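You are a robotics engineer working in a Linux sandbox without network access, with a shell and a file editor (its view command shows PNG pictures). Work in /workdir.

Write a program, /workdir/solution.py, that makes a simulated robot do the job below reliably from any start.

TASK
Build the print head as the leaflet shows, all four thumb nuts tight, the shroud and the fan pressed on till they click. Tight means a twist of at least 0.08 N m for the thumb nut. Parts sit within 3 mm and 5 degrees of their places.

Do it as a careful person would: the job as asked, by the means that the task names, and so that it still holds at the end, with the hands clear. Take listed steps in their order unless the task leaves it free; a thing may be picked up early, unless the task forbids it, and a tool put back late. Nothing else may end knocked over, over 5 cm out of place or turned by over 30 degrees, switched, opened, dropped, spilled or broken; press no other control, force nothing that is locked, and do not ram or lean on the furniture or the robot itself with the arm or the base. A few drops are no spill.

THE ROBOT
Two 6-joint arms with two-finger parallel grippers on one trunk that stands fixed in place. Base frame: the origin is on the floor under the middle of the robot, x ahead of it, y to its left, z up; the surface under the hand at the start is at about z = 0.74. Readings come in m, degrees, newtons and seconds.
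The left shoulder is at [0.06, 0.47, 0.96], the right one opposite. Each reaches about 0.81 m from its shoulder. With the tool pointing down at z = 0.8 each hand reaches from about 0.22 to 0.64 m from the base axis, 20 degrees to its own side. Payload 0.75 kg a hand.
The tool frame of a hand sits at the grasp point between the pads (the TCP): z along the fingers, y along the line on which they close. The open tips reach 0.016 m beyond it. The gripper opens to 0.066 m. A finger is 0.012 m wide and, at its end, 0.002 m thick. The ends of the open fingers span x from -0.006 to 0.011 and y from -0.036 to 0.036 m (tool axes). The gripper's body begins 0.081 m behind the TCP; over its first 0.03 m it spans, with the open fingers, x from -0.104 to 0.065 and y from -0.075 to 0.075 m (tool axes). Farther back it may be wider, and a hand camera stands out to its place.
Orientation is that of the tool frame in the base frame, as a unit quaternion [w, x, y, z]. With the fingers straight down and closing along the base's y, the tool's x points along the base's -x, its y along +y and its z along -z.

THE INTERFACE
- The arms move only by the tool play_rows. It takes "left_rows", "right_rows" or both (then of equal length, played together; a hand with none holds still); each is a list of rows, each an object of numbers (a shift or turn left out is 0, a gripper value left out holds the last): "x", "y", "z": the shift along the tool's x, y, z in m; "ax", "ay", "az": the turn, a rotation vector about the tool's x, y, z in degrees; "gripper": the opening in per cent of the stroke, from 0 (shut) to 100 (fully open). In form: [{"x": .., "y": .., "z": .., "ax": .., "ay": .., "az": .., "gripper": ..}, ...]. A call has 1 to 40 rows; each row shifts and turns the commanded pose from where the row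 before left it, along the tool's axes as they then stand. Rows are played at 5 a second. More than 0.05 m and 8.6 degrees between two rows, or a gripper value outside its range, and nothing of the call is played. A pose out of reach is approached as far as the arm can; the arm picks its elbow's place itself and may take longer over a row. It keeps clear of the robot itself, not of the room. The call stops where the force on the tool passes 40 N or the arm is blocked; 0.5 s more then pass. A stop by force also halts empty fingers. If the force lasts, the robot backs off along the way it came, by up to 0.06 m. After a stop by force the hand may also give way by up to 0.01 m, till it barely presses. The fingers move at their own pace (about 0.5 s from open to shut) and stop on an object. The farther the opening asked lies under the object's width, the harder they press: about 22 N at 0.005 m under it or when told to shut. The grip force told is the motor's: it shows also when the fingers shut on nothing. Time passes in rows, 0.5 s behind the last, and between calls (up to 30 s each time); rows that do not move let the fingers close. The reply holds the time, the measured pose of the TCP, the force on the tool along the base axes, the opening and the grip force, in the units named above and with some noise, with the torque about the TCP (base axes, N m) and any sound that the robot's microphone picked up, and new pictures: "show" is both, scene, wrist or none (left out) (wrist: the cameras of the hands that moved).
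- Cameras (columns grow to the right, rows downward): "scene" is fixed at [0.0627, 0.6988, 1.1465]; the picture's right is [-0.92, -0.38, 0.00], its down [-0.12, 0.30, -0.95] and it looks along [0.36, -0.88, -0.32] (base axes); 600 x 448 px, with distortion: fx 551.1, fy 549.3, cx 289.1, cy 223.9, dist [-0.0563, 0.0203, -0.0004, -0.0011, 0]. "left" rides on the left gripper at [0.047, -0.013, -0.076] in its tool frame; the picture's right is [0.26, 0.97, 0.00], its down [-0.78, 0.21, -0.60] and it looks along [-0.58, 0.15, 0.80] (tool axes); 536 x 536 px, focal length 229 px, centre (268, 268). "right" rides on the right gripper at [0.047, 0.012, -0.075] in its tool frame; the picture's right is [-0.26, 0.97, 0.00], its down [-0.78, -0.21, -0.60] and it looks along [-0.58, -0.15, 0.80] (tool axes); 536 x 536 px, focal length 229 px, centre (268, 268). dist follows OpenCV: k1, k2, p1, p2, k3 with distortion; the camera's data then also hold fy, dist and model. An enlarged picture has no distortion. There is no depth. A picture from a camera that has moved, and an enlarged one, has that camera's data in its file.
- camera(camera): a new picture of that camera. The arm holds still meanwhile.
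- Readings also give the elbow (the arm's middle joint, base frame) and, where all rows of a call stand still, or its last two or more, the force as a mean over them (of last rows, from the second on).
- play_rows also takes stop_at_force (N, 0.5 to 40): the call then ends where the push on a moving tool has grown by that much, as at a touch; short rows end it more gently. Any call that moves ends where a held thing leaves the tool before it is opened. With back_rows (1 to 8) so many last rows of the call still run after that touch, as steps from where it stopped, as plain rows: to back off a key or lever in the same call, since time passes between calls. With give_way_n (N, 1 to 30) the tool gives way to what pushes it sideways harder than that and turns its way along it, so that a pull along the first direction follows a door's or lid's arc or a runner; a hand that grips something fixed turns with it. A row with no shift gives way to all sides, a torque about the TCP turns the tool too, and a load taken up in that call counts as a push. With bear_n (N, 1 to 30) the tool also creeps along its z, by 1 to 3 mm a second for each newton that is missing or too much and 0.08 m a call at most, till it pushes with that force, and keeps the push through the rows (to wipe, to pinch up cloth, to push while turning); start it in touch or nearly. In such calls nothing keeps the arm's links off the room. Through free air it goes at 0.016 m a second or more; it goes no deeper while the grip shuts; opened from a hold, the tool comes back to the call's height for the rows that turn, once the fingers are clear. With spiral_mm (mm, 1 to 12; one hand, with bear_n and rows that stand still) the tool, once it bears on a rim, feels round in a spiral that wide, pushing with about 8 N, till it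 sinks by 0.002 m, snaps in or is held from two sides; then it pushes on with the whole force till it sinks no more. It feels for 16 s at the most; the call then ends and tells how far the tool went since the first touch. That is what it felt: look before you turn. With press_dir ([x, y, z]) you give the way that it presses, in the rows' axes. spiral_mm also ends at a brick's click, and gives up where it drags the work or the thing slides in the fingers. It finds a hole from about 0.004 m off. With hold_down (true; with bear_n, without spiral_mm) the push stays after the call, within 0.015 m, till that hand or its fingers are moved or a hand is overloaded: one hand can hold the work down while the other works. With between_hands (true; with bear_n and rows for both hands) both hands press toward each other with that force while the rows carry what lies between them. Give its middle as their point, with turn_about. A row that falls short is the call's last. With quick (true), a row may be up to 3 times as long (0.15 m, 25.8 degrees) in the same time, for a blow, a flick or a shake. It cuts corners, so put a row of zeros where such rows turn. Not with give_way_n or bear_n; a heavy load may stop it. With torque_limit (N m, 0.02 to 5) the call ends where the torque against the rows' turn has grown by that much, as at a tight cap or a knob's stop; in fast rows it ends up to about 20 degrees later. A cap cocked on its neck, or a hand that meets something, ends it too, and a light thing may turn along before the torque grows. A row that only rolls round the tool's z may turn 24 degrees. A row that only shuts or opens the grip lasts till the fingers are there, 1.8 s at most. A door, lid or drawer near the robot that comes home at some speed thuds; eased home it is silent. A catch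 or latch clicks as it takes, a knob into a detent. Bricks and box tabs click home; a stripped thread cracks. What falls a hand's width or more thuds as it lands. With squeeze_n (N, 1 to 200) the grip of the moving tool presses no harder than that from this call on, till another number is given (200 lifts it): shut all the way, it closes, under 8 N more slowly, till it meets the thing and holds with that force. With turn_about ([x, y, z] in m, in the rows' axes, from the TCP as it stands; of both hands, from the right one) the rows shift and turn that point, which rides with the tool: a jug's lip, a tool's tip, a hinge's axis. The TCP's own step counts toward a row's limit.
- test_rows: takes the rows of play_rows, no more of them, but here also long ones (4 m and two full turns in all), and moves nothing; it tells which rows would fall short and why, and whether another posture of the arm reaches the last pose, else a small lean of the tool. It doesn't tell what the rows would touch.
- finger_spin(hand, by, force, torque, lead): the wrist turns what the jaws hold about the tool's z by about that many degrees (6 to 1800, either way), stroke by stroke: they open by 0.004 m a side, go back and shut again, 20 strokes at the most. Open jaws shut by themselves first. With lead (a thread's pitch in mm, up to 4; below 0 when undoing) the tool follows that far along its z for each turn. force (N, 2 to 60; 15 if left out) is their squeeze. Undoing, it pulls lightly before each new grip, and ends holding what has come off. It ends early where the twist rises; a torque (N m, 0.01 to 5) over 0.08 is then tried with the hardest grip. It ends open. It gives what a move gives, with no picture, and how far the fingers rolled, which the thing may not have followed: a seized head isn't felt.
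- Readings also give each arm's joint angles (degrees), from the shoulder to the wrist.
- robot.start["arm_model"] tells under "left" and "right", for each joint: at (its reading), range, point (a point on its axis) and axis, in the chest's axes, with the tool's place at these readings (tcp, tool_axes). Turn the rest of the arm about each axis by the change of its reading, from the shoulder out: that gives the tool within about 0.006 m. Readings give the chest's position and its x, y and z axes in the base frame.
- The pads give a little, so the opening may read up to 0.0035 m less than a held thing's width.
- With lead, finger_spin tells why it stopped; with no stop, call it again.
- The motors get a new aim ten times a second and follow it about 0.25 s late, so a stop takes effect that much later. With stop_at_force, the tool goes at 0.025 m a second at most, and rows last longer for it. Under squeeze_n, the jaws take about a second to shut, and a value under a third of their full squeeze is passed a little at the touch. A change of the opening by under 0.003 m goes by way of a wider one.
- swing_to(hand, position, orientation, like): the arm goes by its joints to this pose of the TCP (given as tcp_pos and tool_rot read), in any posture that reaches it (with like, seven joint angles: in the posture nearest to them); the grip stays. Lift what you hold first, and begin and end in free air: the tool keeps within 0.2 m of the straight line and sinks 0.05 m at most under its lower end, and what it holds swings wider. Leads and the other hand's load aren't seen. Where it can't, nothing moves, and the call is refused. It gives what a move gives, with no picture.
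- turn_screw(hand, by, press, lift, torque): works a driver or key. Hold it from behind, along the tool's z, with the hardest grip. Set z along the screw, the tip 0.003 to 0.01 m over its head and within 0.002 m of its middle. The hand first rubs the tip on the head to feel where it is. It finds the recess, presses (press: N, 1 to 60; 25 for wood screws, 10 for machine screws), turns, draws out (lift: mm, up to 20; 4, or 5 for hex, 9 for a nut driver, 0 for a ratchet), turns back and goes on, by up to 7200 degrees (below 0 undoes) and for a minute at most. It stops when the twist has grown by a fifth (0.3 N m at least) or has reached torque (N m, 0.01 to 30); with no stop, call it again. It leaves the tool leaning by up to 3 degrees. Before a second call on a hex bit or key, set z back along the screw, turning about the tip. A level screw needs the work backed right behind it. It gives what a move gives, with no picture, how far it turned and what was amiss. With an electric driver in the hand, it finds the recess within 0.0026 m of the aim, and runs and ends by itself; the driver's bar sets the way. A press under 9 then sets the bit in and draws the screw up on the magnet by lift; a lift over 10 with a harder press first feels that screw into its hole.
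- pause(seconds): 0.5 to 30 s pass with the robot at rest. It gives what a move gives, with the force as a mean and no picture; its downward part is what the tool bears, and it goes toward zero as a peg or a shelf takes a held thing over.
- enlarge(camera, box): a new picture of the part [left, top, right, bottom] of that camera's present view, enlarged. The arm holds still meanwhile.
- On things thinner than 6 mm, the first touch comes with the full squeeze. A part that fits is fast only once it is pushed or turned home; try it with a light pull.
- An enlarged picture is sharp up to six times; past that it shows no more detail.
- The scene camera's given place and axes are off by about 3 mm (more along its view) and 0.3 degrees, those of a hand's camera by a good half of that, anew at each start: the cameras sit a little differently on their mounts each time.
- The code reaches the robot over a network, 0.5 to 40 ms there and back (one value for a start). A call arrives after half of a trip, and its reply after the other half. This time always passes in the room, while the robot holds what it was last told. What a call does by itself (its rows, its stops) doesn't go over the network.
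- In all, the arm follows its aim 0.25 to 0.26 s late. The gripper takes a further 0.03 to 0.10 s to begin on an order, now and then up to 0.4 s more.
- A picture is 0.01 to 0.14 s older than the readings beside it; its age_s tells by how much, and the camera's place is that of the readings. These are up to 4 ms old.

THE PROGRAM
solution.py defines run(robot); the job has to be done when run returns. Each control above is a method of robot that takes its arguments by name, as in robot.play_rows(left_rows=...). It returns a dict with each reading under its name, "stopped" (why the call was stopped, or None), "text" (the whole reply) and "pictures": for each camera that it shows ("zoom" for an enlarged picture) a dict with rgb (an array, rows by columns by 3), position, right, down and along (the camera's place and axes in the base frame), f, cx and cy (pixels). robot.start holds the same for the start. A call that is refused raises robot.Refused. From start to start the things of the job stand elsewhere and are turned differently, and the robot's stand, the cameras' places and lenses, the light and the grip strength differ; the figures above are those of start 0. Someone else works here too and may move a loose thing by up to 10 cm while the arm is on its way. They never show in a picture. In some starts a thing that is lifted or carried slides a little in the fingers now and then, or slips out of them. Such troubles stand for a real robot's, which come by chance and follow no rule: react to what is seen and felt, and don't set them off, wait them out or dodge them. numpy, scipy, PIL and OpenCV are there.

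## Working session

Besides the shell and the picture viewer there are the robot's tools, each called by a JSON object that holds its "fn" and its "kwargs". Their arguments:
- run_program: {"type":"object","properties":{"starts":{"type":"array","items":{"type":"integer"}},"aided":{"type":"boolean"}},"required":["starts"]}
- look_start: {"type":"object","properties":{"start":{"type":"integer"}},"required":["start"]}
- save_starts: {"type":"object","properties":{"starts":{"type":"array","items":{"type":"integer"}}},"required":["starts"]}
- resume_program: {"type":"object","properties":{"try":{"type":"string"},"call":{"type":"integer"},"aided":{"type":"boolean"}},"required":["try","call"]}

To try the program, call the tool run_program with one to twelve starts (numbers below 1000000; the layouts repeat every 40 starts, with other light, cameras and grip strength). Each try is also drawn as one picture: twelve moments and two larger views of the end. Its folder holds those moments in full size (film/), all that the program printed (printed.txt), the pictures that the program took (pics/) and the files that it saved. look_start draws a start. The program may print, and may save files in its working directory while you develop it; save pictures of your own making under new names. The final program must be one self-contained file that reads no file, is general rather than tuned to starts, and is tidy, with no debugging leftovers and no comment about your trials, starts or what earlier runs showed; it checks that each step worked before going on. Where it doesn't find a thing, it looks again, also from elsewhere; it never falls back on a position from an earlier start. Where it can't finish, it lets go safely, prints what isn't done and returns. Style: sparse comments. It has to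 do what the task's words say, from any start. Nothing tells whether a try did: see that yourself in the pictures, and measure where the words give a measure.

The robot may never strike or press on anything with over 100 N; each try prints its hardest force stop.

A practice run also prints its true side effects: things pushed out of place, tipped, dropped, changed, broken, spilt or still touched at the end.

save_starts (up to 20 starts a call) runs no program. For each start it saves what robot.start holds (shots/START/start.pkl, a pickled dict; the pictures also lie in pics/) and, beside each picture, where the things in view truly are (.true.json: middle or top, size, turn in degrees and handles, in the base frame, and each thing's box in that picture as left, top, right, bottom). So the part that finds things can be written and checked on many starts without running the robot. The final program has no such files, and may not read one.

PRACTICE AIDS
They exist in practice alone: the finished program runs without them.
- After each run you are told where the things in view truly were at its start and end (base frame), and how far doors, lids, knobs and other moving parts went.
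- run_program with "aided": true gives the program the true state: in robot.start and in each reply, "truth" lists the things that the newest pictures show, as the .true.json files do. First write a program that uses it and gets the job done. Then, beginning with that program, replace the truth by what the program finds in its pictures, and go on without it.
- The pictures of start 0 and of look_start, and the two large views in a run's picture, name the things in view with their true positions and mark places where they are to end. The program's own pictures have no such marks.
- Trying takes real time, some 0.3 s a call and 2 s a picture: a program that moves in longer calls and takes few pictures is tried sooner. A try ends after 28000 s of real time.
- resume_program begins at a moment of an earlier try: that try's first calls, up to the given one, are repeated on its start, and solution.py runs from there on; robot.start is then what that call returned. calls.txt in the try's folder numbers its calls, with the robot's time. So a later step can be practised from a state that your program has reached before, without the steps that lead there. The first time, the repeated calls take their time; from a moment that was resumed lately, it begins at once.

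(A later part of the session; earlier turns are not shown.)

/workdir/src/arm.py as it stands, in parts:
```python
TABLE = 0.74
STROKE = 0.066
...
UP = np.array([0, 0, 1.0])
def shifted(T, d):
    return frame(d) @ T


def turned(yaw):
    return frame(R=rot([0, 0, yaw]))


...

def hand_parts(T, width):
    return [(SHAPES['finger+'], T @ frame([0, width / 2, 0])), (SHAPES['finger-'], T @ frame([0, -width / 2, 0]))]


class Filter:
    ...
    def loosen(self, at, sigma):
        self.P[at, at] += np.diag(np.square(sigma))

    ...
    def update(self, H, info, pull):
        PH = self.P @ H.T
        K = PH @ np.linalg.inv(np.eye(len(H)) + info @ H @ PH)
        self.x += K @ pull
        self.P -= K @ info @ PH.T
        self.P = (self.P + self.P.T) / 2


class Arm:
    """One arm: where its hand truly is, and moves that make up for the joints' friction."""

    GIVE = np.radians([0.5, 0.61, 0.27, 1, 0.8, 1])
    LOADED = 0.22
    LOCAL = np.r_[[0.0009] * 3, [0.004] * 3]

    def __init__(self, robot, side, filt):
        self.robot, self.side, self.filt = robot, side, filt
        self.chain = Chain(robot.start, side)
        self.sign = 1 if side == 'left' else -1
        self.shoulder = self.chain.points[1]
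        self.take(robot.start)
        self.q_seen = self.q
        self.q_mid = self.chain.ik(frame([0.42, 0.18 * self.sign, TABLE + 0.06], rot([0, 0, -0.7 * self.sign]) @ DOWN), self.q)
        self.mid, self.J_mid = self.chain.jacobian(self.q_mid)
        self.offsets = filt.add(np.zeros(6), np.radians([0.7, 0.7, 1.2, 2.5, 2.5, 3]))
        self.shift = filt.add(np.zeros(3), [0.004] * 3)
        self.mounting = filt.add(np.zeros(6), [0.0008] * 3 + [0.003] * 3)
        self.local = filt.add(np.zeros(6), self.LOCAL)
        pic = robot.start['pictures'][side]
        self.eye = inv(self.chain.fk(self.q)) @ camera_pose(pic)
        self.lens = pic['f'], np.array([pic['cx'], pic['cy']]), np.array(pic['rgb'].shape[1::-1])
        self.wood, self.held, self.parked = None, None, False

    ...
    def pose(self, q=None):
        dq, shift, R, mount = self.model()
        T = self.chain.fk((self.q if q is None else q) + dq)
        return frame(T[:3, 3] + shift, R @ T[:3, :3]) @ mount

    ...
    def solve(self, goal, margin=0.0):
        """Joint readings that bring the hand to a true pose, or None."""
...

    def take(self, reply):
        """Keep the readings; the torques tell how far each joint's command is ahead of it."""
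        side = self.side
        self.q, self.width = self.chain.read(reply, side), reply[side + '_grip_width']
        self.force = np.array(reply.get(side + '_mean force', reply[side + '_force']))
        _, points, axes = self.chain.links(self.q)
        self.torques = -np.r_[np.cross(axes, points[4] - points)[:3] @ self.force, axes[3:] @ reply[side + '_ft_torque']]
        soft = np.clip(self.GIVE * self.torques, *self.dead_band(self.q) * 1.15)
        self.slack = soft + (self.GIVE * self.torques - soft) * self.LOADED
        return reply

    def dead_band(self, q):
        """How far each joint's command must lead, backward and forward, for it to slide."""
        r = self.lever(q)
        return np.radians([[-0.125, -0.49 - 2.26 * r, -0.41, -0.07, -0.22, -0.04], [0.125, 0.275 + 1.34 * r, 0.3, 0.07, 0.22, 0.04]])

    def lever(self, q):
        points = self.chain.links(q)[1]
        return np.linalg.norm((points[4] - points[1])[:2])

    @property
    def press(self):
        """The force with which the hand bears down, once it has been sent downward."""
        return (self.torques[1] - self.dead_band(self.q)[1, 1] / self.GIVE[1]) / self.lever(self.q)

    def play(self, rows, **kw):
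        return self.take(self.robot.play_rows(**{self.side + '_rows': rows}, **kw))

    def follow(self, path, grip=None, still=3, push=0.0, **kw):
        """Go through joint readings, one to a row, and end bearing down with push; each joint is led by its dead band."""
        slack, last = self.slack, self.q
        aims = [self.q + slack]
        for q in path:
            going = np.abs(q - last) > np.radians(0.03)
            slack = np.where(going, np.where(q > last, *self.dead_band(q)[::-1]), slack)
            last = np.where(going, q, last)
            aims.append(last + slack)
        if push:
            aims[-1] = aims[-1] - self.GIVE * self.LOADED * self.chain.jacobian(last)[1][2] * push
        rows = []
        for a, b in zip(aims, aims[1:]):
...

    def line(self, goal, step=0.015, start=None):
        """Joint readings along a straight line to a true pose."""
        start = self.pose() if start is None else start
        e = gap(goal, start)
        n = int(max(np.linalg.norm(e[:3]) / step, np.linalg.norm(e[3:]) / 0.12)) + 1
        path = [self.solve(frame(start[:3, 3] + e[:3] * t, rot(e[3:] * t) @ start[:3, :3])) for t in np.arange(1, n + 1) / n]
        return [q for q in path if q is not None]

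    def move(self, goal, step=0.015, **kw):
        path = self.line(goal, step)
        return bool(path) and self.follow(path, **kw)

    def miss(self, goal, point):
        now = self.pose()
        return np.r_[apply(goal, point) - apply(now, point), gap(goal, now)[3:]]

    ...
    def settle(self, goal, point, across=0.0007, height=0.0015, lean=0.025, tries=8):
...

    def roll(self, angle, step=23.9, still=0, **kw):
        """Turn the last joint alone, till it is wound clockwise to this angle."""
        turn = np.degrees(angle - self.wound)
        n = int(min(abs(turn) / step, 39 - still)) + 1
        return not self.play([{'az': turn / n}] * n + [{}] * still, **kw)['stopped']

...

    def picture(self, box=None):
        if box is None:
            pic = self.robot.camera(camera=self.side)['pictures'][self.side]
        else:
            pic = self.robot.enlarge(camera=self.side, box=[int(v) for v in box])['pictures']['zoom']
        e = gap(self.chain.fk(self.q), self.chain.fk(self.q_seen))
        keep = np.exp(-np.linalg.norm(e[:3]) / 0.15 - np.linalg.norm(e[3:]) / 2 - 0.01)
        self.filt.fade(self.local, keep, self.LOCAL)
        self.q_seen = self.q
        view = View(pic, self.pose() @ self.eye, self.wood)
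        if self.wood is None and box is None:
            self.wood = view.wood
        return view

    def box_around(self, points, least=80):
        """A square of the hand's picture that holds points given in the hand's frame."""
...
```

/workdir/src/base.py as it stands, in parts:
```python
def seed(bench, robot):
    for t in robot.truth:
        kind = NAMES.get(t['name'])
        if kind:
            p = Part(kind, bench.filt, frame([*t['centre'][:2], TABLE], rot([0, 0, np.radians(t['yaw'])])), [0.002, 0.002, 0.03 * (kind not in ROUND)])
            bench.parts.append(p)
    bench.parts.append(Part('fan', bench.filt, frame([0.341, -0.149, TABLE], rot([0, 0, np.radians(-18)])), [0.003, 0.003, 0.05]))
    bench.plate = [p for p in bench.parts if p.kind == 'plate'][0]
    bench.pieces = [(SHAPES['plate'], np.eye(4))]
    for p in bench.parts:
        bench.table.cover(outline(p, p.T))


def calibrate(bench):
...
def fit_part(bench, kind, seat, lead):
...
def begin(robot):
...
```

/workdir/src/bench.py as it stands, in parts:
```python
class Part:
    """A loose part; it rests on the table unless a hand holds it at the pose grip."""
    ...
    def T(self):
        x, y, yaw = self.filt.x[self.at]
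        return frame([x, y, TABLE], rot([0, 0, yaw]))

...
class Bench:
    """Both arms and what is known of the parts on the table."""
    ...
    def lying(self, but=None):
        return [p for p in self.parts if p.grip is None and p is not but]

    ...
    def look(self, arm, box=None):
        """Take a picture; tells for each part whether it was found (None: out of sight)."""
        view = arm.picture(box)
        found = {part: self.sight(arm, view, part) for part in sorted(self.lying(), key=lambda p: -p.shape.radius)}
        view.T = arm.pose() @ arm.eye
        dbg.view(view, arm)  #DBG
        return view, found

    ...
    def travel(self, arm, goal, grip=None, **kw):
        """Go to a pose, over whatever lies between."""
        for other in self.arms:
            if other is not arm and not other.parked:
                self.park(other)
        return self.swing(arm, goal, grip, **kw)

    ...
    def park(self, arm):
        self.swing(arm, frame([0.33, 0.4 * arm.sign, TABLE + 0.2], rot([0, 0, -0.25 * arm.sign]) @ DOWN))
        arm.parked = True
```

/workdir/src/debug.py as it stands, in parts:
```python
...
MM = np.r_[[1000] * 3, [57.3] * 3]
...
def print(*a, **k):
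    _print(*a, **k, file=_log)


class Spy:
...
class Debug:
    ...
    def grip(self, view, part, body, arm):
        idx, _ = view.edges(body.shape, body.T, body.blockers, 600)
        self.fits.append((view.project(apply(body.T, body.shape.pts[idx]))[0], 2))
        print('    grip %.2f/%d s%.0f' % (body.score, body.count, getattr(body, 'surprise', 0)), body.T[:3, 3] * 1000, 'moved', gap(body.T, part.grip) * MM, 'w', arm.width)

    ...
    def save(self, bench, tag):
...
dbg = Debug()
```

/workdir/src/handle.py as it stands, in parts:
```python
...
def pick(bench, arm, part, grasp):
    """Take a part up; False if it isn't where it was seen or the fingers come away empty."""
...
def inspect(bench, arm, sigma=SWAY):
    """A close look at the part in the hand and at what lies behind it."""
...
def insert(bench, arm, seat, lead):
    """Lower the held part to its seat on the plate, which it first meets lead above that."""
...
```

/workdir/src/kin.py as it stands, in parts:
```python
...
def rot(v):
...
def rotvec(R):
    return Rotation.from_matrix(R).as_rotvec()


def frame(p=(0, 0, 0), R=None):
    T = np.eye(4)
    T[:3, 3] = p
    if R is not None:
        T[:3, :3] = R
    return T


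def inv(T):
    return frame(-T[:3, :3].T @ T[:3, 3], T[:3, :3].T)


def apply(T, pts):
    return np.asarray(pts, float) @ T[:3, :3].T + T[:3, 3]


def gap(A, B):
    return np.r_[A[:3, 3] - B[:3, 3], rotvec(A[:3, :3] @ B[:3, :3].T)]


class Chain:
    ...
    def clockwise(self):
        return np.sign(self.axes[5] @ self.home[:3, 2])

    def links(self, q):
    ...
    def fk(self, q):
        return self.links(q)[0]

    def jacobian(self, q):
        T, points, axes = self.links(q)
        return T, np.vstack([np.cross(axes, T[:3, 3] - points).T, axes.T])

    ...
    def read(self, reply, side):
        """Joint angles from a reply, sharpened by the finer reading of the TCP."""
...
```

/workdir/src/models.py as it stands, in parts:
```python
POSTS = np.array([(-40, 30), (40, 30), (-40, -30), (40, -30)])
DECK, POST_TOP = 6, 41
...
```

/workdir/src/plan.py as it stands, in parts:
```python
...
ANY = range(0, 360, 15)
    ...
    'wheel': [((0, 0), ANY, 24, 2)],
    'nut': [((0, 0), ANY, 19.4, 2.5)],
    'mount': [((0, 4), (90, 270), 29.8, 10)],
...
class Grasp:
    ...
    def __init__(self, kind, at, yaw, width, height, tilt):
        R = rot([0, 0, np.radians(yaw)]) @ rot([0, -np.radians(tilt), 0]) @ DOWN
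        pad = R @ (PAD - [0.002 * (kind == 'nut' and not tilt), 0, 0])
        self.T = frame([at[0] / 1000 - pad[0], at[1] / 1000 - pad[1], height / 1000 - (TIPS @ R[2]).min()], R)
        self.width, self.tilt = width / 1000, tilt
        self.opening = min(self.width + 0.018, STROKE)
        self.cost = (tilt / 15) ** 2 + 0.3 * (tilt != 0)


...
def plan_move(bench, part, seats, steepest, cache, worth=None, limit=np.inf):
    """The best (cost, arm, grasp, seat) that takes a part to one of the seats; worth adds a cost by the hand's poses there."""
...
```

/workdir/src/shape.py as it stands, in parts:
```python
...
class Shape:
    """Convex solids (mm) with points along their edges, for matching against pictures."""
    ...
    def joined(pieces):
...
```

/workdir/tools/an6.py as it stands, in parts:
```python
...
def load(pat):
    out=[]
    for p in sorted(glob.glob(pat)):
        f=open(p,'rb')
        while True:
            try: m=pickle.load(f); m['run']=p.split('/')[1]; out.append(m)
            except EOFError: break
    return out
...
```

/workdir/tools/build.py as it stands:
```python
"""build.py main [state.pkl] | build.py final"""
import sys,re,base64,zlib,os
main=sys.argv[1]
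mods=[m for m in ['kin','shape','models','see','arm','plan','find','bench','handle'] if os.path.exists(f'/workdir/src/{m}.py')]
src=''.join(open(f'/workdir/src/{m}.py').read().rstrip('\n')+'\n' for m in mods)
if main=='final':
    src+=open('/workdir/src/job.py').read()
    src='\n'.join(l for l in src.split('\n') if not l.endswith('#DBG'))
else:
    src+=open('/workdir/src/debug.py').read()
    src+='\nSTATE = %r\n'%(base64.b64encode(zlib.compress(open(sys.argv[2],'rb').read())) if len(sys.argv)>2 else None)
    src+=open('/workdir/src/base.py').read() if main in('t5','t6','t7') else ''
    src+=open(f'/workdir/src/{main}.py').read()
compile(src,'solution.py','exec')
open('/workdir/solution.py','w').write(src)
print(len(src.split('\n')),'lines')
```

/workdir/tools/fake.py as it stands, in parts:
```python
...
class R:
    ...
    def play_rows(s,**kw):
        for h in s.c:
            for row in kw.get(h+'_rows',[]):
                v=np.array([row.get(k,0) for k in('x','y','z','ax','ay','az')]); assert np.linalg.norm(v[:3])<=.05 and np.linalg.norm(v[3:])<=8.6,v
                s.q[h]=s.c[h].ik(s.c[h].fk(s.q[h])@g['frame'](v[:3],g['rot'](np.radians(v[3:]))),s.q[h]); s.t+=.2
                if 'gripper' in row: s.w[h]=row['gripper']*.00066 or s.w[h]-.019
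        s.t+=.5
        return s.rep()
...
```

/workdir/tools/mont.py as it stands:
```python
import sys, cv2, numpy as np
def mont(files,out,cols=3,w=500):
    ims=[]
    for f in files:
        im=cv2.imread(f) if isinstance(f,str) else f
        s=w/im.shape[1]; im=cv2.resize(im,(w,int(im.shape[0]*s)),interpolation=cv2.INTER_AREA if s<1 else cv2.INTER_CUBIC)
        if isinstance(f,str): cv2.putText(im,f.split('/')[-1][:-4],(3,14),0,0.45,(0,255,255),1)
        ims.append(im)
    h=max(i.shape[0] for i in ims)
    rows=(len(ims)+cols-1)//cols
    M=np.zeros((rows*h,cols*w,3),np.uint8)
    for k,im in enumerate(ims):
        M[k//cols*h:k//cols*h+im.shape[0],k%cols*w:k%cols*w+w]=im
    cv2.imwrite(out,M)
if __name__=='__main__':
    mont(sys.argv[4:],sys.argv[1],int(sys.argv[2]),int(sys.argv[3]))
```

```bash
cd /workdir; python3 - <<'E'
s=open('/workdir/src/arm.py').read()
a=s.index('    def take(self, reply):'); b=s.index('    def line(self, goal')
s=s[:a]+'''    def take(self, reply):
        """Keep the readings; the torques tell how far each joint's command, its aim, is ahead of it."""
        side = self.side
        self.q, self.width = self.chain.read(reply, side), reply[side + '_grip_width']
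        self.force = np.array(reply.get(side + '_mean force', reply[side + '_force']))
        _, points, axes = self.chain.links(self.q)
        self.torques = -np.r_[np.cross(axes, points[4] - points)[:3] @ self.force, axes[3:] @ reply[side + '_ft_torque']]
        felt = self.q + self.lag(self.torques)
        known = self.aim is not None and not reply.get('stopped') and np.abs(felt - self.aim).max() < 0.03
        self.aim = 0.55 * felt + 0.45 * self.aim if known else felt
        return reply

    def lag(self, torques):
        soft = np.clip(self.GIVE * torques, *self.dead_band(self.q) * 1.25)
        return soft + (self.GIVE * torques - soft) * self.LOADED

    def dead_band(self, q):
        """How far each joint's command must lead, backward and forward, for it to slide."""
        r = self.lever(q)
        return np.radians([[-0.14, -0.34 - 2.41 * r, -0.44, -0.05, -0.18, -0.11], [0.14, 0.22 + 1.19 * r, 0.33, 0.05, 0.18, 0.11]])

    def lever(self, q):
        points = self.chain.links(q)[1]
        return np.linalg.norm((points[4] - points[1])[:2])

    @property
    def press(self):
        """The force with which the hand bears down, once it has been sent downward."""
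        return (self.torques[1] - 1.15 * self.dead_band(self.q)[1, 1] / self.GIVE[1]) / self.lever(self.q)

    def play(self, rows, **kw):
        self.parked = False
        stopped = self.take(self.robot.play_rows(**{self.side + '_rows': rows}, **kw))['stopped']
        if stopped:  #DBG
            print('  STOP', self.side, stopped)  #DBG
        return not stopped

    def rows(self, aims):
        rows = []
        for a, b in zip([self.aim] + aims, aims):
            e = gap(self.chain.fk(b), self.chain.fk(a))
            n = int(max(np.linalg.norm(e[:3]) / 0.046, np.linalg.norm(e[3:]) / 0.145)) + 1
            poses = [self.chain.fk(q) for q in np.linspace(a, b, n + 1)]
            for A, B in zip(poses, poses[1:]):
                D = inv(A) @ B
                rows.append(dict(zip(('x', 'y', 'z', 'ax', 'ay', 'az'), np.r_[D[:3, 3], np.degrees(rotvec(D[:3, :3]))].tolist())))
        return rows

    def send(self, rows, aim, **kw):
        for i in range(0, len(rows), 40):
            self.aim = aim
            if not self.play(rows[i:i + 40], **kw):
                return False
        return True

    def follow(self, path, grip=None, still=2, **kw):
        """Go through joint readings, one to a row; each joint is led by its dead band."""
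        slack, last, aims = self.aim - self.q, self.q, []
        before = self.q, self.torques, self.aim  #DBG
        for q in path:
            going = np.abs(q - last) > np.radians(0.03)
            slack = np.where(going, np.where(q > last, *self.dead_band(q)[::-1]), slack)
            last = np.where(going, q, last)
            aims.append(last + slack)
        rows = self.rows(aims)
        if grip is not None:
            rows[0].update(opening(grip))
        done = self.send(rows + [{}] * still, aims[-1], **kw)
        dbg.move(self, before, path, [before[2]] + aims, still, 0)  #DBG
        return done

    def lean(self, force, then=(), turn=0.0, **kw):
        """Bear straight down on what the hand touches, or with no force take the weight off it; more rows may follow."""
        torques = -self.chain.jacobian(self.q)[1][2] * force
        aim = self.q + self.GIVE * torques * self.LOADED + np.where(torques > 0, *self.dead_band(self.q)[::-1]) * (np.abs(torques) > 0.6)
        return self.send(self.rows([aim]) + list(then), aim + np.eye(6)[5] * turn * self.chain.clockwise, **kw)

'''+s[b:]
a=s.index('    def roll(self'); b=s.index('    def picture(self')
s=s[:a]+'''    def roll(self, turn, step=23.9, before=(), after=(), **kw):
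        """Turn the last joint alone, clockwise."""
        n = int(abs(np.degrees(turn)) / step) + 1
        rows = [*before, *[{'az': np.degrees(turn) / n}] * n, *after]
        return self.send(rows, self.aim + np.eye(6)[5] * turn * self.chain.clockwise, **kw)

    def jaws(self, width, **kw):
        return self.play([opening(width)], **kw)

'''+s[b:]
s=s.replace('''def hand_parts(T, width):''','''def opening(width):
    return {'gripper': float(np.clip(width / STROKE * 100, 0, 100))}


def hand_parts(T, width):''').replace("GIVE = np.radians([0.5, 0.61, 0.27, 1, 0.8, 1])","GIVE = np.radians([0.66, 0.66, 0.34, 0.9, 0.87, 2])").replace('''        self.take(robot.start)
''','''        self.aim = None
        self.take(robot.start)
''').replace("    def lean(self, force, then=(), turn=0.0, **kw):","    def lean(self, force, then=()):").replace("aim + np.eye(6)[5] * turn * self.chain.clockwise, **kw)\n\n    def line","aim)\n\n    def line")
open('/workdir/src/arm.py','w').write(s)
s=open('/workdir/src/plan.py').read().replace("'nut': [((0, 0), ANY, 19.4, 2.5)]","'nut': [((0, 0), ANY, 19.4, 3.5)]").replace("[0.002 * (kind == 'nut' and not tilt), 0, 0]","[0.003 * (kind == 'nut' and not tilt), 0, 0]")
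open('/workdir/src/plan.py','w').write(s)
E
grep -n "def lean" -A6 src/arm.py
cat > src/t5.py <<'E'
def tr(bench, at):
    print('     T', [(t['centre'], t['yaw'], t['tilt']) for t in dbg.robot.truth
                     if t['name'] == 'carriage plate' or t['name'] == 'thumb nut' and np.linalg.norm(np.array(t['centre'][:2]) - at[:2]) < 0.02])


def nut(bench, post, light, hard):
    plate = bench.plate
    arm, part, grasp, seat = fit_part(bench, 'nut', frame(np.r_[POSTS[post], DECK + 27.5] / 1000), 0)
    lead = 0.0075
    END, up, turns = np.radians(168), 0.005, 0

    def goal(height=0.0):
        return shifted(plate.T @ seat, UP * height) @ inv(part.grip)

    q = arm.solve(goal(lead + 0.014))
    seat = seat @ turned(q[5] * arm.chain.clockwise + np.radians(160))
    bench.travel(arm, goal(lead + 0.014))
    bench.look(arm)
    inspect(bench, arm)
    arm.settle(goal(lead + 0.0035), part.grip[:3, 3], across=0.0012, height=0.002)
    bench.look(arm)
    arm.settle(goal(lead + 0.003), part.grip[:3, 3], across=0.0006, height=0.0022)
    arm.move(goal(lead - 0.004), 0.003)
    print('    in', arm.miss(goal(), part.grip[:3, 3]) * MM, 'press %.1f' % arm.press, arm.force)
    bench.parts.remove(part)
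    arm.held = None

    def where():
        return apply(inv(arm.pose()) @ plate.T @ seat, [0, 0, up]) * 1000

    for stroke in range(10):
        q0, last = arm.wound, turns > 4.6
        arm.lean(hard if last else light)
        p0 = arm.press
        free = arm.roll(END - arm.wound, 14 if last else 23.9, torque_limit=0.07)
        turns += (arm.wound - q0) / 2 / np.pi
        up = max(0.005 - 0.0008 * turns, 0)
        print('  stroke', stroke, 'turns %.2f' % turns, 'twist %.3f' % arm.twist, 'press %.1f %.1f' % (p0, arm.press), 'w', arm.width, 'z %.1f' % (arm.pose()[2, 3] * 1000), 'clock', dbg.clock)
        if not free:
            bench.filt.loosen(plate.at, [0.003, 0.003, 0.08])
            bench.look(arm)
            tr(bench, (plate.T @ seat)[:3, 3])
        if not free and turns > 4:
            for f in (hard, 20):
                if arm.wound > END - 0.5:
                    arm.lean(0, [opening(0.024)])
                    arm.roll(-1.0, after=[opening(0)])
                arm.lean(f)
                for i in range(3):
                    arm.roll(np.radians(4), after=[{}] * 2)
                    print('    tighten q %.1f twist %.3f press %.1f' % (np.degrees(arm.wound), arm.twist, arm.press), arm.width, 'z %.1f' % (arm.pose()[2, 3] * 1000), arm.force)
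                bench.filt.loosen(plate.at, [0.002, 0.002, 0.08])
                bench.look(arm)
                tr(bench, (plate.T @ seat)[:3, 3])
                print('    where', where())
            arm.lean(0, [opening(0.025)])
            break
        plate.shape = Shape.joined(bench.pieces + [(part.shape, shifted(seat, UP * up))])
        arm.lean(0, [opening(0.024)])
        arm.roll(-END - arm.wound)
        bench.filt.loosen(plate.at, [0.002, 0.002, 0.05])
        bench.look(arm)
        tr(bench, (plate.T @ seat)[:3, 3])
        print('    where', where(), arm.width)
        if where()[2] < 17:
            arm.move(shifted(arm.pose(), UP * 0.0025))
            print('    raised', where())
        arm.jaws(0)
        if arm.width < 0.015:
            print('EMPTY')
            return
    bench.pieces.append((part.shape, seat))
    plate.shape = Shape.joined(bench.pieces)
    bench.filt.loosen(plate.at, [0.002, 0.002, 0.05])
    arm.move(shifted(arm.pose(), UP * 0.025))
    bench.look(arm)
    view = arm.picture(arm.box_around(apply(inv(arm.pose()) @ plate.T @ seat, part.shape.corners), 90))
    dbg.view(view, arm)
    tr(bench, (plate.T @ seat)[:3, 3])
    dbg.save(bench, 'nut')


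def run(robot):
    bench = begin(robot)
    for arm in bench.arms:
        arm.aim = None
        arm.take(robot.start)
    plate = bench.plate
    bench.pieces = [(s, shifted(T, UP * 0.0003 * (i > 0))) for i, (s, T) in enumerate(bench.pieces)]
    plate.shape = Shape.joined(bench.pieces)
    bench.filt.loosen(plate.at, [0.003, 0.003, 0.03])
    bench.look(bench.arms[0])
    nut(bench, 1, 6, 14)
E
python3 tools/build.py t5 runs/015_start0/state_317_mount.pkl
```

```text
198:    def lean(self, force, then=()):
199-        """Bear straight down on what the hand touches, or with no force take the weight off it; more rows may follow."""
200-        torques = -self.chain.jacobian(self.q)[1][2] * force
201-        aim = self.q + self.GIVE * torques * self.LOADED + np.where(torques > 0, *self.dead_band(self.q)[::-1]) * (np.abs(torques) > 0.6)
202-        return self.send(self.rows([aim]) + list(then), aim)
203-
204-    def line(self, goal, step=0.015, start=None):
1577 lines
```

{"fn": "resume_program", "kwargs": {"try": "015_start0", "call": 317, "aided": true}}

```text
start 0: the program ran to its end; ended at 544 s after 76 calls; force stops 0; side effects: none; picture: runs/021_start0/film.png
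truly, at the start (base frame, m): carriage plate middle [0.445, -0.043, 0.76], turned -86.0 degrees; round spacer middle [0.537, -0.117, 0.744], turned 172.0 degrees; carriage wheel middle [0.318, -0.034, 0.745], turned -101.0 degrees; round spacer middle [0.305, 0.084, 0.744], turned -10.0 degrees; carriage wheel middle [0.33, 0.032, 0.745], turned 40.0 degrees; hex spacer middle [0.445, 0.201, 0.744], turned -169.0 degrees; carriage wheel middle [0.573, -0.312, 0.745], turned 93.0 degrees; hex spacer middle [0.364, -0.03, 0.744], turned -70.0 degrees; carriage wheel middle [0.499, -0.299, 0.745], turned 24.0 degrees; hot end mount middle [0.551, 0.09, 0.753], turned -101.0 degrees; hot end middle [0.369, 0.099, 0.751], turned -56.0 degrees; thumb nut middle [0.571, -0.043, 0.745], turned 142.0 degrees; thumb nut middle [0.605, -0.195, 0.745], turned 30.0 degrees; thumb nut middle [0.362, -0.221, 0.745], turned 172.0 degrees; thumb nut middle [0.414, -0.201, 0.745], turned -3.0 degrees; fan shroud middle [0.499, -0.192, 0.755], turned 91.0 degrees
truly, at the end (base frame, m): carriage plate middle [0.347, -0.026, 0.76], turned -171.0 degrees; carriage wheel middle [0.313, -0.062, 0.76], turned 40.0 degrees; carriage wheel middle [0.391, -0.049, 0.76], turned 70.0 degrees; hex spacer middle [0.302, -0.003, 0.75], turned 40.0 degrees; carriage wheel middle [0.302, -0.003, 0.76], turned 175.0 degrees; hex spacer middle [0.381, 0.01, 0.75], turned -93.0 degrees; carriage wheel middle [0.381, 0.01, 0.76], turned 27.0 degrees; hot end mount middle [0.347, -0.026, 0.778], turned -171.0 degrees; hot end middle [0.369, 0.099, 0.751], turned -56.0 degrees; thumb nut middle [0.571, -0.043, 0.745], turned 142.0 degrees; thumb nut middle [0.605, -0.195, 0.745], turned 30.0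 degrees; thumb nut middle [0.312, -0.062, 0.779], turned -91.0 degrees; thumb nut middle [0.414, -0.201, 0.745], turned -3.0 degrees; fan shroud middle [0.499, -0.192, 0.755], turned 91.0 degrees; hot end fan middle [0.338, -0.149, 0.745], turned 70.0 degrees; guide post middle [0.455, 0.379, 0.776], turned -90.0 degrees
```

```bash
cd /workdir; grep -v -E 'settle|pic ' runs/021*/log.txt | cut -c1-220
```

```text
== nut [ 0.36 -0.22] right cost 1.9 tilt 0 plan 0.3 s
    TRUE nut [0.362, -0.221, 0.745] yaw 172.0 tilt 0 [0.74, 0.75] mine [ 362.5 -221.5  740. ]
    closed 0.0184 [-0.7  -0.75  0.   -0.11  0.08  0.02]
    grip 0.82/57 s3 [ 0.5  -0.34 20.5 ] moved [-1.03 -0.34  1.    0.03 -0.5   0.16] w 0.0184
    in [-0.27  1.69 -3.54 -0.05  0.1   0.15] press 3.7 [1.27 1.4  6.67]
  stroke 0 turns 0.91 twist -0.006 press 5.6 4.1 w 0.0187 z 796.8 clock 457.5
     T [([0.284, -0.018, 0.76], -88.0, 0), ([0.315, -0.057, 0.783], 24.0, 0)]
    where [ 0.78 -1.01 19.39] 0.0235
  stroke 1 turns 1.84 twist -0.052 press 3.5 2.6 w 0.018 z 796.4 clock 469.9
     T [([0.285, -0.019, 0.76], -89.0, 0), ([0.316, -0.059, 0.782], 49.0, 0)]
    where [ 0.47 -0.63 20.3 ] 0.0241
  stroke 2 turns 2.77 twist -0.021 press 2.0 0.6 w 0.0184 z 796.4 clock 481.0
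     T [([0.285, -0.02, 0.76], -89.0, 0), ([0.315, -0.06, 0.781], 74.0, 0)]
    where [ 0.55 -0.16 20.06] 0.0245
  stroke 3 turns 3.70 twist -0.022 press 6.5 3.6 w 0.0184 z 795.4 clock 491.4
     T [([0.285, -0.02, 0.76], -90.0, 0), ([0.315, -0.06, 0.781], 100.0, 0)]
    where [ 1.35  0.26 20.  ] 0.0241
  stroke 4 turns 4.63 twist 0.043 press 6.0 3.4 w 0.0184 z 794.2 clock 502.8
     T [([0.285, -0.021, 0.76], -91.0, 0), ([0.314, -0.061, 0.78], 127.0, 0)]
    where [ 0.72 -0.28 19.87] 0.0241
  stroke 5 turns 5.56 twist 0.090 press 8.5 5.6 w 0.0184 z 792.7 clock 518.6
     T [([0.285, -0.022, 0.76], -92.0, 0), ([0.314, -0.063, 0.779], 149.0, 0)]
    where [ 1.33 -0.53 18.43] 0.0245
  STOP right stopped in row 20 (right hand): the torque grew by the amount asked; the commanded pose is now the measured one
  stroke 6 turns 6.23 twist -0.083 press 8.4 -1.1 w 0.0184 z 789.6 clock 533.0
     T [([0.343, -0.026, 0.76], -167.0, 0), ([0.311, -0.064, 0.779], -78.0, 0)]
    tighten q 74.1 twist 0.194 press 5.0 0.0184 z 790.0 [-0.09 -0.41  7.88]
    tighten q 78.2 twist 0.167 press 3.9 0.0184 z 789.8 [-2.51 -3.24  6.53]
    tighten q 82.3 twist 0.202 press 4.3 0.0184 z 789.6 [-2.66 -3.94  6.85]
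     T [([0.345, -0.028, 0.76], -170.0, 0), ([0.31, -0.064, 0.779], -83.0, 0)]
    where [-0.33  2.21 16.09]
    tighten q 86.0 twist 0.129 press 11.4 0.0184 z 789.3 [-1.89 -3.09 14.09]
    tighten q 89.8 twist 0.227 press 11.6 0.0184 z 789.2 [-2.19 -4.01 14.24]
    tighten q 94.0 twist 0.206 press 12.7 0.0184 z 789.2 [-2.54 -3.95 15.26]
     T [([0.345, -0.028, 0.76], -170.0, 0), ([0.31, -0.064, 0.779], -91.0, 0)]
    where [-0.54  2.78 15.47]
     T [([0.347, -0.026, 0.76], -171.0, 0), ([0.312, -0.062, 0.779], -91.0, 0)]
```

```bash
cd /workdir; python3 - <<'E'
s=open('/workdir/src/base.py').read()
s=s.replace('''    bench.parts.append(Part('fan', bench.filt, frame([0.341, -0.149, TABLE], rot([0, 0, np.radians(-18)])), [0.003, 0.003, 0.05]))
''','')
open('/workdir/src/base.py','w').write(s)
E
cat > src/t6.py <<'E'
def run(robot):
    robot = dbg.robot = Spy(robot)
    bench = Bench(robot)
    seed(bench, robot)
    bench.arms = bench.arms[::-1]
    bench.park(bench.arms[1])
    bench.arms = bench.arms[:1]
    calibrate(bench)
    plans = [(plan_move(bench, p, p.T[None], 0, {}), p) for p in bench.lying() if p.kind == 'nut']
    (cost, arm, grasp, _), part = min([o for o in plans if o[0]], key=lambda o: o[0][0])
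    grasp.T = shifted(grasp.T, UP * 0.001)
    print(pick(bench, arm, part, grasp), robot.last[arm.side + '_gripper_force'])
    inspect(bench, arm)
    arm.move(shifted(part.T, -UP * 0.001) @ inv(part.grip))
    print('lever', arm.lever(arm.q))
    for f in (3, 6, 10, 14, 18, 22, 26, 30):
        arm.lean(f, [{}] * 2)
        a = arm.press, arm.pose()[2, 3] * 1000
        arm.play([{}] * 8)
        print('asked', f, 'press %.1f z %.2f' % a, ' then %.1f z %.2f' % (arm.press, arm.pose()[2, 3] * 1000), 'w', arm.width, robot.last[arm.side + '_gripper_force'])
    inspect(bench, arm)
E
python3 tools/build.py t6
```

```text
1504 lines
```

{"fn": "run_program", "kwargs": {"starts": [0,2,7], "aided": true}}

```text
start 0: the program ran to its end; ended at 55 s after 36 calls; force stops 0; side effects: ph nut2 is still touched; picture: runs/022_start0/film.png
truly, at the start (base frame, m): carriage plate middle [0.445, -0.043, 0.76], turned -86.0 degrees; round spacer middle [0.537, -0.117, 0.744], turned 172.0 degrees; carriage wheel middle [0.318, -0.034, 0.745], turned -101.0 degrees; round spacer middle [0.305, 0.084, 0.744], turned -10.0 degrees; carriage wheel middle [0.33, 0.032, 0.745], turned 40.0 degrees; hex spacer middle [0.445, 0.201, 0.744], turned -169.0 degrees; carriage wheel middle [0.573, -0.312, 0.745], turned 93.0 degrees; hex spacer middle [0.364, -0.03, 0.744], turned -70.0 degrees; carriage wheel middle [0.499, -0.299, 0.745], turned 24.0 degrees; hot end mount middle [0.551, 0.09, 0.753], turned -101.0 degrees; hot end middle [0.369, 0.099, 0.751], turned -56.0 degrees; thumb nut middle [0.571, -0.043, 0.745], turned 142.0 degrees; thumb nut middle [0.605, -0.195, 0.745], turned 30.0 degrees; thumb nut middle [0.362, -0.221, 0.745], turned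 172.0 degrees; thumb nut middle [0.414, -0.201, 0.745], turned -3.0 degrees; fan shroud middle [0.499, -0.192, 0.755], turned 91.0 degrees
truly, at the end (base frame, m): carriage plate middle [0.445, -0.043, 0.76], turned -86.0 degrees; round spacer middle [0.537, -0.117, 0.744], turned 172.0 degrees; carriage wheel middle [0.318, -0.034, 0.745], turned -101.0 degrees; round spacer middle [0.305, 0.084, 0.744], turned -10.0 degrees; carriage wheel middle [0.33, 0.032, 0.745], turned 40.0 degrees; hex spacer middle [0.445, 0.201, 0.744], turned -169.0 degrees; carriage wheel middle [0.573, -0.312, 0.745], turned 93.0 degrees; hex spacer middle [0.364, -0.03, 0.744], turned -70.0 degrees; carriage wheel middle [0.499, -0.299, 0.745], turned 24.0 degrees; hot end mount middle [0.551, 0.09, 0.753], turned -101.0 degrees; hot end middle [0.369, 0.099, 0.751], turned -56.0 degrees; thumb nut middle [0.571, -0.043, 0.745], turned 142.0 degrees; thumb nut middle [0.605, -0.195, 0.745], turned 30.0 degrees; thumb nut middle [0.36, -0.221, 0.745], turned 172.0 degrees; thumb nut middle [0.414, -0.201, 0.745], turned -3.0 degrees; fan shroud middle [0.499, -0.192, 0.755], turned 91.0 degrees

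start 2: the program ran to its end; ended at 56 s after 36 calls; force stops 0; side effects: ph nut0 is still touched; picture: runs/022_start2/film.png
truly, at the start (base frame, m): carriage plate middle [0.571, 0.015, 0.76], turned 38.0 degrees; round spacer middle [0.268, -0.193, 0.744], turned 148.0 degrees; carriage wheel middle [0.418, -0.323, 0.745], turned 6.0 degrees; round spacer middle [0.499, -0.095, 0.744], turned -57.0 degrees; carriage wheel middle [0.597, -0.155, 0.745], turned -92.0 degrees; hex spacer middle [0.337, 0.117, 0.744], turned 0.0 degrees; carriage wheel middle [0.251, -0.102, 0.745], turned -13.0 degrees; hex spacer middle [0.289, -0.128, 0.744], turned -40.0 degrees; carriage wheel middle [0.615, -0.284, 0.745], turned 138.0 degrees; hot end mount middle [0.416, 0.011, 0.753], turned -128.0 degrees; hot end middle [0.467, 0.12, 0.751], turned -80.0 degrees; thumb nut middle [0.259, -0.238, 0.745], turned 17.0 degrees; thumb nut middle [0.402, -0.102, 0.745], turned -33.0 degrees; thumb nut middle [0.275, 0.096, 0.745], turned 13.0 degrees; thumb nut middle [0.372, -0.185, 0.745], turned 60.0 degrees; fan shroud middle [0.307, -0.071, 0.755], turned 82.0 degrees
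truly, at the end (base frame, m): carriage plate middle [0.571, 0.015, 0.76], turned 38.0 degrees; carriage wheel middle [0.418, -0.323, 0.745], turned 6.0 degrees; round spacer middle [0.499, -0.095, 0.744], turned -57.0 degrees; carriage wheel middle [0.597, -0.155, 0.745], turned -92.0 degrees; hex spacer middle [0.337, 0.117, 0.744], turned 0.0 degrees; hex spacer middle [0.289, -0.128, 0.744], turned -40.0 degrees; carriage wheel middle [0.615, -0.284, 0.745], turned 138.0 degrees; hot end mount middle [0.416, 0.011, 0.753], turned -128.0 degrees; hot end middle [0.467, 0.12, 0.751], turned -80.0 degrees; thumb nut middle [0.258, -0.238, 0.745], turned 16.0 degrees; thumb nut middle [0.402, -0.102, 0.745], turned -33.0 degrees; thumb nut middle [0.275, 0.096, 0.745], turned 13.0 degrees; thumb nut middle [0.372, -0.185, 0.745], turned 60.0 degrees; fan shroud middle [0.307, -0.071, 0.755], turned 82.0 degrees; hot end fan middle [0.476, -0.238, 0.745], turned -56.0 degrees; guide post middle [0.455, 0.429, 0.776], turned -90.0 degrees

start 7: the program crashed; ended at 31 s after 18 calls; force stops 0; side effects: none; picture: runs/022_start7/film.png
truly, at the start (base frame, m): carriage plate middle [0.405, -0.001, 0.76], turned 151.0 degrees; round spacer middle [0.378, 0.213, 0.744], turned -54.0 degrees; carriage wheel middle [0.336, -0.364, 0.745], turned -21.0 degrees; round spacer middle [0.512, 0.041, 0.744], turned -106.0 degrees; carriage wheel middle [0.245, 0.02, 0.745], turned -17.0 degrees; hex spacer middle [0.304, -0.027, 0.744], turned -30.0 degrees; carriage wheel middle [0.368, -0.225, 0.745], turned 30.0 degrees; hex spacer middle [0.356, 0.13, 0.744], turned 71.0 degrees; carriage wheel middle [0.407, -0.116, 0.745], turned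 55.0 degrees; hot end mount middle [0.543, 0.227, 0.753], turned -87.0 degrees; hot end middle [0.309, 0.209, 0.751], turned -147.0 degrees; thumb nut middle [0.544, 0.002, 0.745], turned -142.0 degrees; thumb nut middle [0.577, -0.197, 0.745], turned 14.0 degrees; thumb nut middle [0.267, -0.155, 0.745], turned -108.0 degrees; thumb nut middle [0.565, 0.043, 0.745], turned 104.0 degrees; fan shroud middle [0.477, -0.117, 0.755], turned 8.0 degrees
truly, at the end (base frame, m): carriage plate middle [0.405, -0.001, 0.76], turned 151.0 degrees; round spacer middle [0.378, 0.213, 0.744], turned -54.0 degrees; carriage wheel middle [0.336, -0.364, 0.745], turned -21.0 degrees; round spacer middle [0.512, 0.041, 0.744], turned -106.0 degrees; carriage wheel middle [0.245, 0.02, 0.745], turned -17.0 degrees; hex spacer middle [0.304, -0.027, 0.744], turned -30.0 degrees; carriage wheel middle [0.368, -0.225, 0.745], turned 30.0 degrees; hex spacer middle [0.356, 0.13, 0.744], turned 71.0 degrees; carriage wheel middle [0.407, -0.116, 0.745], turned 55.0 degrees; hot end mount middle [0.543, 0.227, 0.753], turned -87.0 degrees; hot end middle [0.309, 0.209, 0.751], turned -147.0 degrees; thumb nut middle [0.544, 0.002, 0.745], turned -142.0 degrees; thumb nut middle [0.577, -0.197, 0.745], turned 14.0 degrees; thumb nut middle [0.297, -0.091, 0.745], turned -105.0 degrees; thumb nut middle [0.565, 0.043, 0.745], turned 104.0 degrees; fan shroud middle [0.477, -0.117, 0.755], turned 8.0 degrees
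Traceback (most recent call last):
  File "solution.py", line 1495, in run
    inspect(bench, arm)
    ~~~~~~~^^^^^^^^^^^^
  File "solution.py", line 1199, in inspect
    view = arm.picture(arm.box_around(apply(part.grip, part.shape.corners), 110))
                                            ^^^^^^^^^
AttributeError: 'NoneType' object has no attribute 'grip'
```

```bash
cd /workdir; grep -h -v -E 'settle|pic ' runs/022*/log.txt | cut -c1-150
```

```text
fingers right [0.95] [[2.0, -1.3, 1.6]]
right [-0.37 -0.19 -0.11  2.21 -0.6   0.59] [-1.16  0.32  1.15]
    TRUE nut [0.363, -0.221, 0.745] yaw 172.0 tilt 0 [0.74, 0.75] mine [ 362.  -221.6  740. ]
    closed 0.0187 [-0.49  0.11 -0.48 -0.04  0.08  0.13]
True 21.9
    grip 0.81/60 s3 [ 0.2  -0.36 21.98] moved [-0.64 -0.37  0.99  0.1  -0.35  0.23] w 0.0187
lever 0.39560653181590955
asked 3 press 0.2 z 760.75  then 0.5 z 760.78 w 0.0187 22.2
asked 6 press 8.2 z 760.68  then 8.8 z 760.74 w 0.0187 22.1
asked 10 press 7.5 z 760.74  then 7.0 z 760.73 w 0.0187 21.6
asked 14 press 8.3 z 760.74  then 7.2 z 760.73 w 0.0187 21.7
asked 18 press 9.1 z 760.40  then 8.3 z 760.43 w 0.0187 21.9
asked 22 press 11.9 z 760.31  then 11.6 z 760.18 w 0.0187 22.0
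asked 26 press 12.9 z 757.79  then 12.7 z 757.62 w 0.0187 21.8
asked 30 press 18.5 z 755.75  then 21.1 z 755.76 w 0.0187 21.9
    grip 0.81/62 s22 [-1.66 -0.43 17.48] moved [-1.86 -0.07 -4.5   0.15 -0.52  0.02] w 0.0187
fingers right [0.91] [[-3.2, 0.5, 1.0]]
right [-0.1   0.22 -0.26  0.61  1.48 -0.73] [ 0.06 -2.44  0.54]
    TRUE nut [0.26, -0.238, 0.746] yaw 16.0 tilt 0 [0.74, 0.751] mine [ 258.4 -239.3  740. ]
    closed 0.0182 [-1.22 -0.65 -0.45  0.1   0.26  0.42]
True 29.2
    grip 0.83/57 s3 [ 0.6  -0.44 20.95] moved [-1.23 -0.5  -0.    0.03 -0.31  0.2 ] w 0.0182
lever 0.30274795390089765
asked 3 press 1.4 z 760.55  then 0.3 z 760.55 w 0.0182 28.6
asked 6 press 9.1 z 760.43  then 9.9 z 760.42 w 0.0182 29.2
asked 10 press 8.7 z 760.42  then 8.2 z 760.39 w 0.0182 28.9
asked 14 press 5.9 z 760.37  then 4.0 z 760.36 w 0.0182 29.4
asked 18 press 6.9 z 760.41  then 8.5 z 760.39 w 0.0182 28.2
asked 22 press 14.4 z 760.29  then 14.4 z 760.08 w 0.0182 28.9
asked 26 press 14.1 z 759.78  then 14.2 z 759.62 w 0.0182 29.0
asked 30 press 16.2 z 758.22  then 15.6 z 757.75 w 0.0182 28.9
    grip 0.82/60 s6 [ 0.06 -0.47 18.47] moved [-0.54 -0.03 -2.48  0.03  0.09  0.02] w 0.0182
fingers right [0.88] [[-1.0, -1.0, 1.7]]
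right [ 0.32  0.02 -0.12 -2.12 -0.77 -0.83] [-1.33  2.28  0.26]
    TRUE nut [0.297, -0.091, 0.745] yaw -105.0 tilt 0 [0.74, 0.75] mine [ 266.2 -155.3  740. ]
    closed 0.0 [ 0.61  0.79  0.28  0.32  0.04 -0.13]
False 0.1
```

```bash
cd /workdir; cat > tools/an8.py <<'E'
import sys; sys.path.insert(0,'tools')
from an6 import *
from dev import *
st=pickle.load(open('/workdir/shots/0/start.pkl','rb')); C={s:Chain(st,s) for s in('left','right')}
A=load('runs/020*/moves.pkl')
G=np.radians([0.66,0.66,0.34,0.9,0.87,2])
MM=np.r_[[1000]*3,[57.3]*3]
for side in ('right',):
    c=C[side]
    idx=[i for i in range(1,len(A)) if len(A[i]['path'])<=3 and A[i]['side']==side==A[i-1]['side'] and A[i]['run']==A[i-1]['run'] and len(A[i-1]['path'])<=3]
    E=[];X=[];EC=[]
    for i in idx:
        m,p=A[i],A[i-1]
        e=(m['aims'][-1]-m['aims'][0])-(m['q1']-m['q0'])-G*(m['t1']-m['t0'])
        J=c.jacobian(m['q1'])[1]
        E.append(np.degrees(e)); EC.append(J@e*MM)
        f=lambda m:np.r_[np.degrees(m['aims'][-1]-m['aims'][-2]),np.sign(m['aims'][-1]-m['aims'][-2])]
        X.append(np.r_[f(m),f(p),np.degrees(G*(m['t1']-m['t0'])),1])
    E=np.array(E);X=np.array(X);EC=np.array(EC)
    print('joint sd',E.std(0)); print(np.corrcoef(E.T).round(2)); print('cart sd',EC.std(0)); print(np.corrcoef(EC.T).round(2))
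    c_=np.linalg.lstsq(X,E,rcond=None)[0]; print('after',(E-X@c_).std(0))
    print('kurt',((EC-EC.mean(0))**4).mean(0)/EC.var(0)**2)
    for k in (2,3): print(k,E[[A[i]['still']==k for i in idx]].std(0))
E
python3 tools/an8.py; grep -h 'pic ' runs/022_start7/log.txt | cut -c1-250 | tail -4
```

```text
   pic 3 (call 8, 11 s) plate 0.77/339 s1 [1.0, -0.8, -1.1]; mount 0.65/334 s1 [0.5, 1.0, 0.5]; shroud 0.75/202 s1 [0.2, 0.6, -0.0]; hotend 0.62/212 s0 [-0.5, 1.2, -0.7]; wheel 0.84/102 s1 [0.5, 0.6, -2.3] +4/4
   pic 4 (call 10, 18 s) plate 0.68/181 s0 [0.5, -0.0, 0.4]; shroud 0.71/158 s1 [-0.6, 0.5, -0.4]; wheel 0.75/102 s1 [-1.5, -2.9, -4.4]; wheel 0.80/102 s0 [-0.3, -0.1, -0.3]; wheel 0.83/102 s1 [-0.7, 0.5, -2.0] +2/2
   pic 5 (call 12, 24 s) plate 0.75/400 s1 [-0.4, 0.8, 0.0]; mount 0.58/400 s0 [0.2, 0.1, -0.5]; wheel 0.84/102 s1 [0.8, -0.5, -0.3]; nut 0.57/69 s1 [1.3, 0.6, 0.0]; nut 0.83/68 s1 [0.4, 0.1, -1.4] +2/2
   pic 6 (call 14, 26 s) plate 0.72/400 s0 [-0.1, -0.1, -0.2]; mount 0.62/400 s1 [-0.4, -0.3, -0.3]; wheel 0.82/98 s0 [0.5, -0.2, -0.2]; nut 0.67/52 s2 [-0.3, -0.6, 0.7]; !nut 0.06/68 s0 [-0.0, -0.0, 0.0] +3/3Traceback (most recent call last):
  File "/workdir/tools/an8.py", line 5, in <module>
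    A=load('runs/020*/moves.pkl')
TypeError: load() missing 1 required positional argument: 'd'
```

```bash
cd /workdir; sed -i 's/^from an6 import \*$/import an6/; s/^A=load(/A=an6.load(/' tools/an8.py; python3 tools/an8.py; grep -h -B1 -A8 'pic 5' runs/022_start7/log.txt | cut -c1-150; python3 - <<'E'
import pickle
for n in (4,5,6):
    m=pickle.load(open(f'/workdir/runs/022_start7/r00{n}.pkl','rb')); print(n,[t['centre'] for t in m['truth'] if t['name']=='thumb nut'])
E
```

```text
joint sd [0.14 0.29 0.35 0.17 0.3  0.26]
[[ 1.    0.05 -0.05 -0.49  0.07  0.5 ]
 [ 0.05  1.   -0.19 -0.04  0.36  0.05]
 [-0.05 -0.19  1.    0.1  -0.83 -0.05]
 [-0.49 -0.04  0.1   1.   -0.11 -0.44]
 [ 0.07  0.36 -0.83 -0.11  1.    0.07]
 [ 0.5   0.05 -0.05 -0.44  0.07  1.  ]]
cart sd [1.22 1.26 2.58 0.31 0.26 0.22]
[[ 1.    0.37  0.64  0.56 -0.59 -0.13]
 [ 0.37  1.    0.71  0.64 -0.61  0.08]
 [ 0.64  0.71  1.    0.8  -0.78  0.01]
 [ 0.56  0.64  0.8   1.   -0.7  -0.04]
 [-0.59 -0.61 -0.78 -0.7   1.   -0.09]
 [-0.13  0.08  0.01 -0.04 -0.09  1.  ]]
after [0.1  0.18 0.28 0.13 0.27 0.2 ]
kurt [2.8  2.73 2.56 2.69 2.74 3.24]
2 [0.14 0.3  0.36 0.16 0.31 0.26]
3 [0.14 0.29 0.35 0.17 0.29 0.26]
right [ 0.32  0.02 -0.12 -2.12 -0.77 -0.83] [-1.33  2.28  0.26]
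   pic 5 (call 12, 24 s) plate 0.75/400 s1 [-0.4, 0.8, 0.0]; mount 0.58/400 s0 [0.2, 0.1, -0.5]; wheel 0.84/102 s1 [0.8, -0.5, -0.3]; nut 0.57/69 s1 [
    settle [ -1.07   1.35 -28.56  -0.14   0.02   0.17]
    settle [-0.48 -0.35 -1.09 -0.17  0.21  0.08]
   pic 6 (call 14, 26 s) plate 0.72/400 s0 [-0.1, -0.1, -0.2]; mount 0.62/400 s1 [-0.4, -0.3, -0.3]; wheel 0.82/98 s0 [0.5, -0.2, -0.2]; nut 0.67/52 s
    settle [ 0.41  0.87  0.12  0.15 -0.15 -0.23]
    TRUE nut [0.297, -0.091, 0.745] yaw -105.0 tilt 0 [0.74, 0.75] mine [ 266.2 -155.3  740. ]
    closed 0.0 [ 0.61  0.79  0.28  0.32  0.04 -0.13]
False 0.1
4 [[0.544, 0.002, 0.745], [0.577, -0.197, 0.745], [0.267, -0.155, 0.745], [0.565, 0.043, 0.745]]
5 [[0.544, 0.002, 0.745], [0.577, -0.197, 0.745], [0.267, -0.155, 0.745], [0.565, 0.043, 0.745]]
6 [[0.544, 0.002, 0.745], [0.577, -0.197, 0.745], [0.297, -0.091, 0.745], [0.565, 0.043, 0.745]]
```

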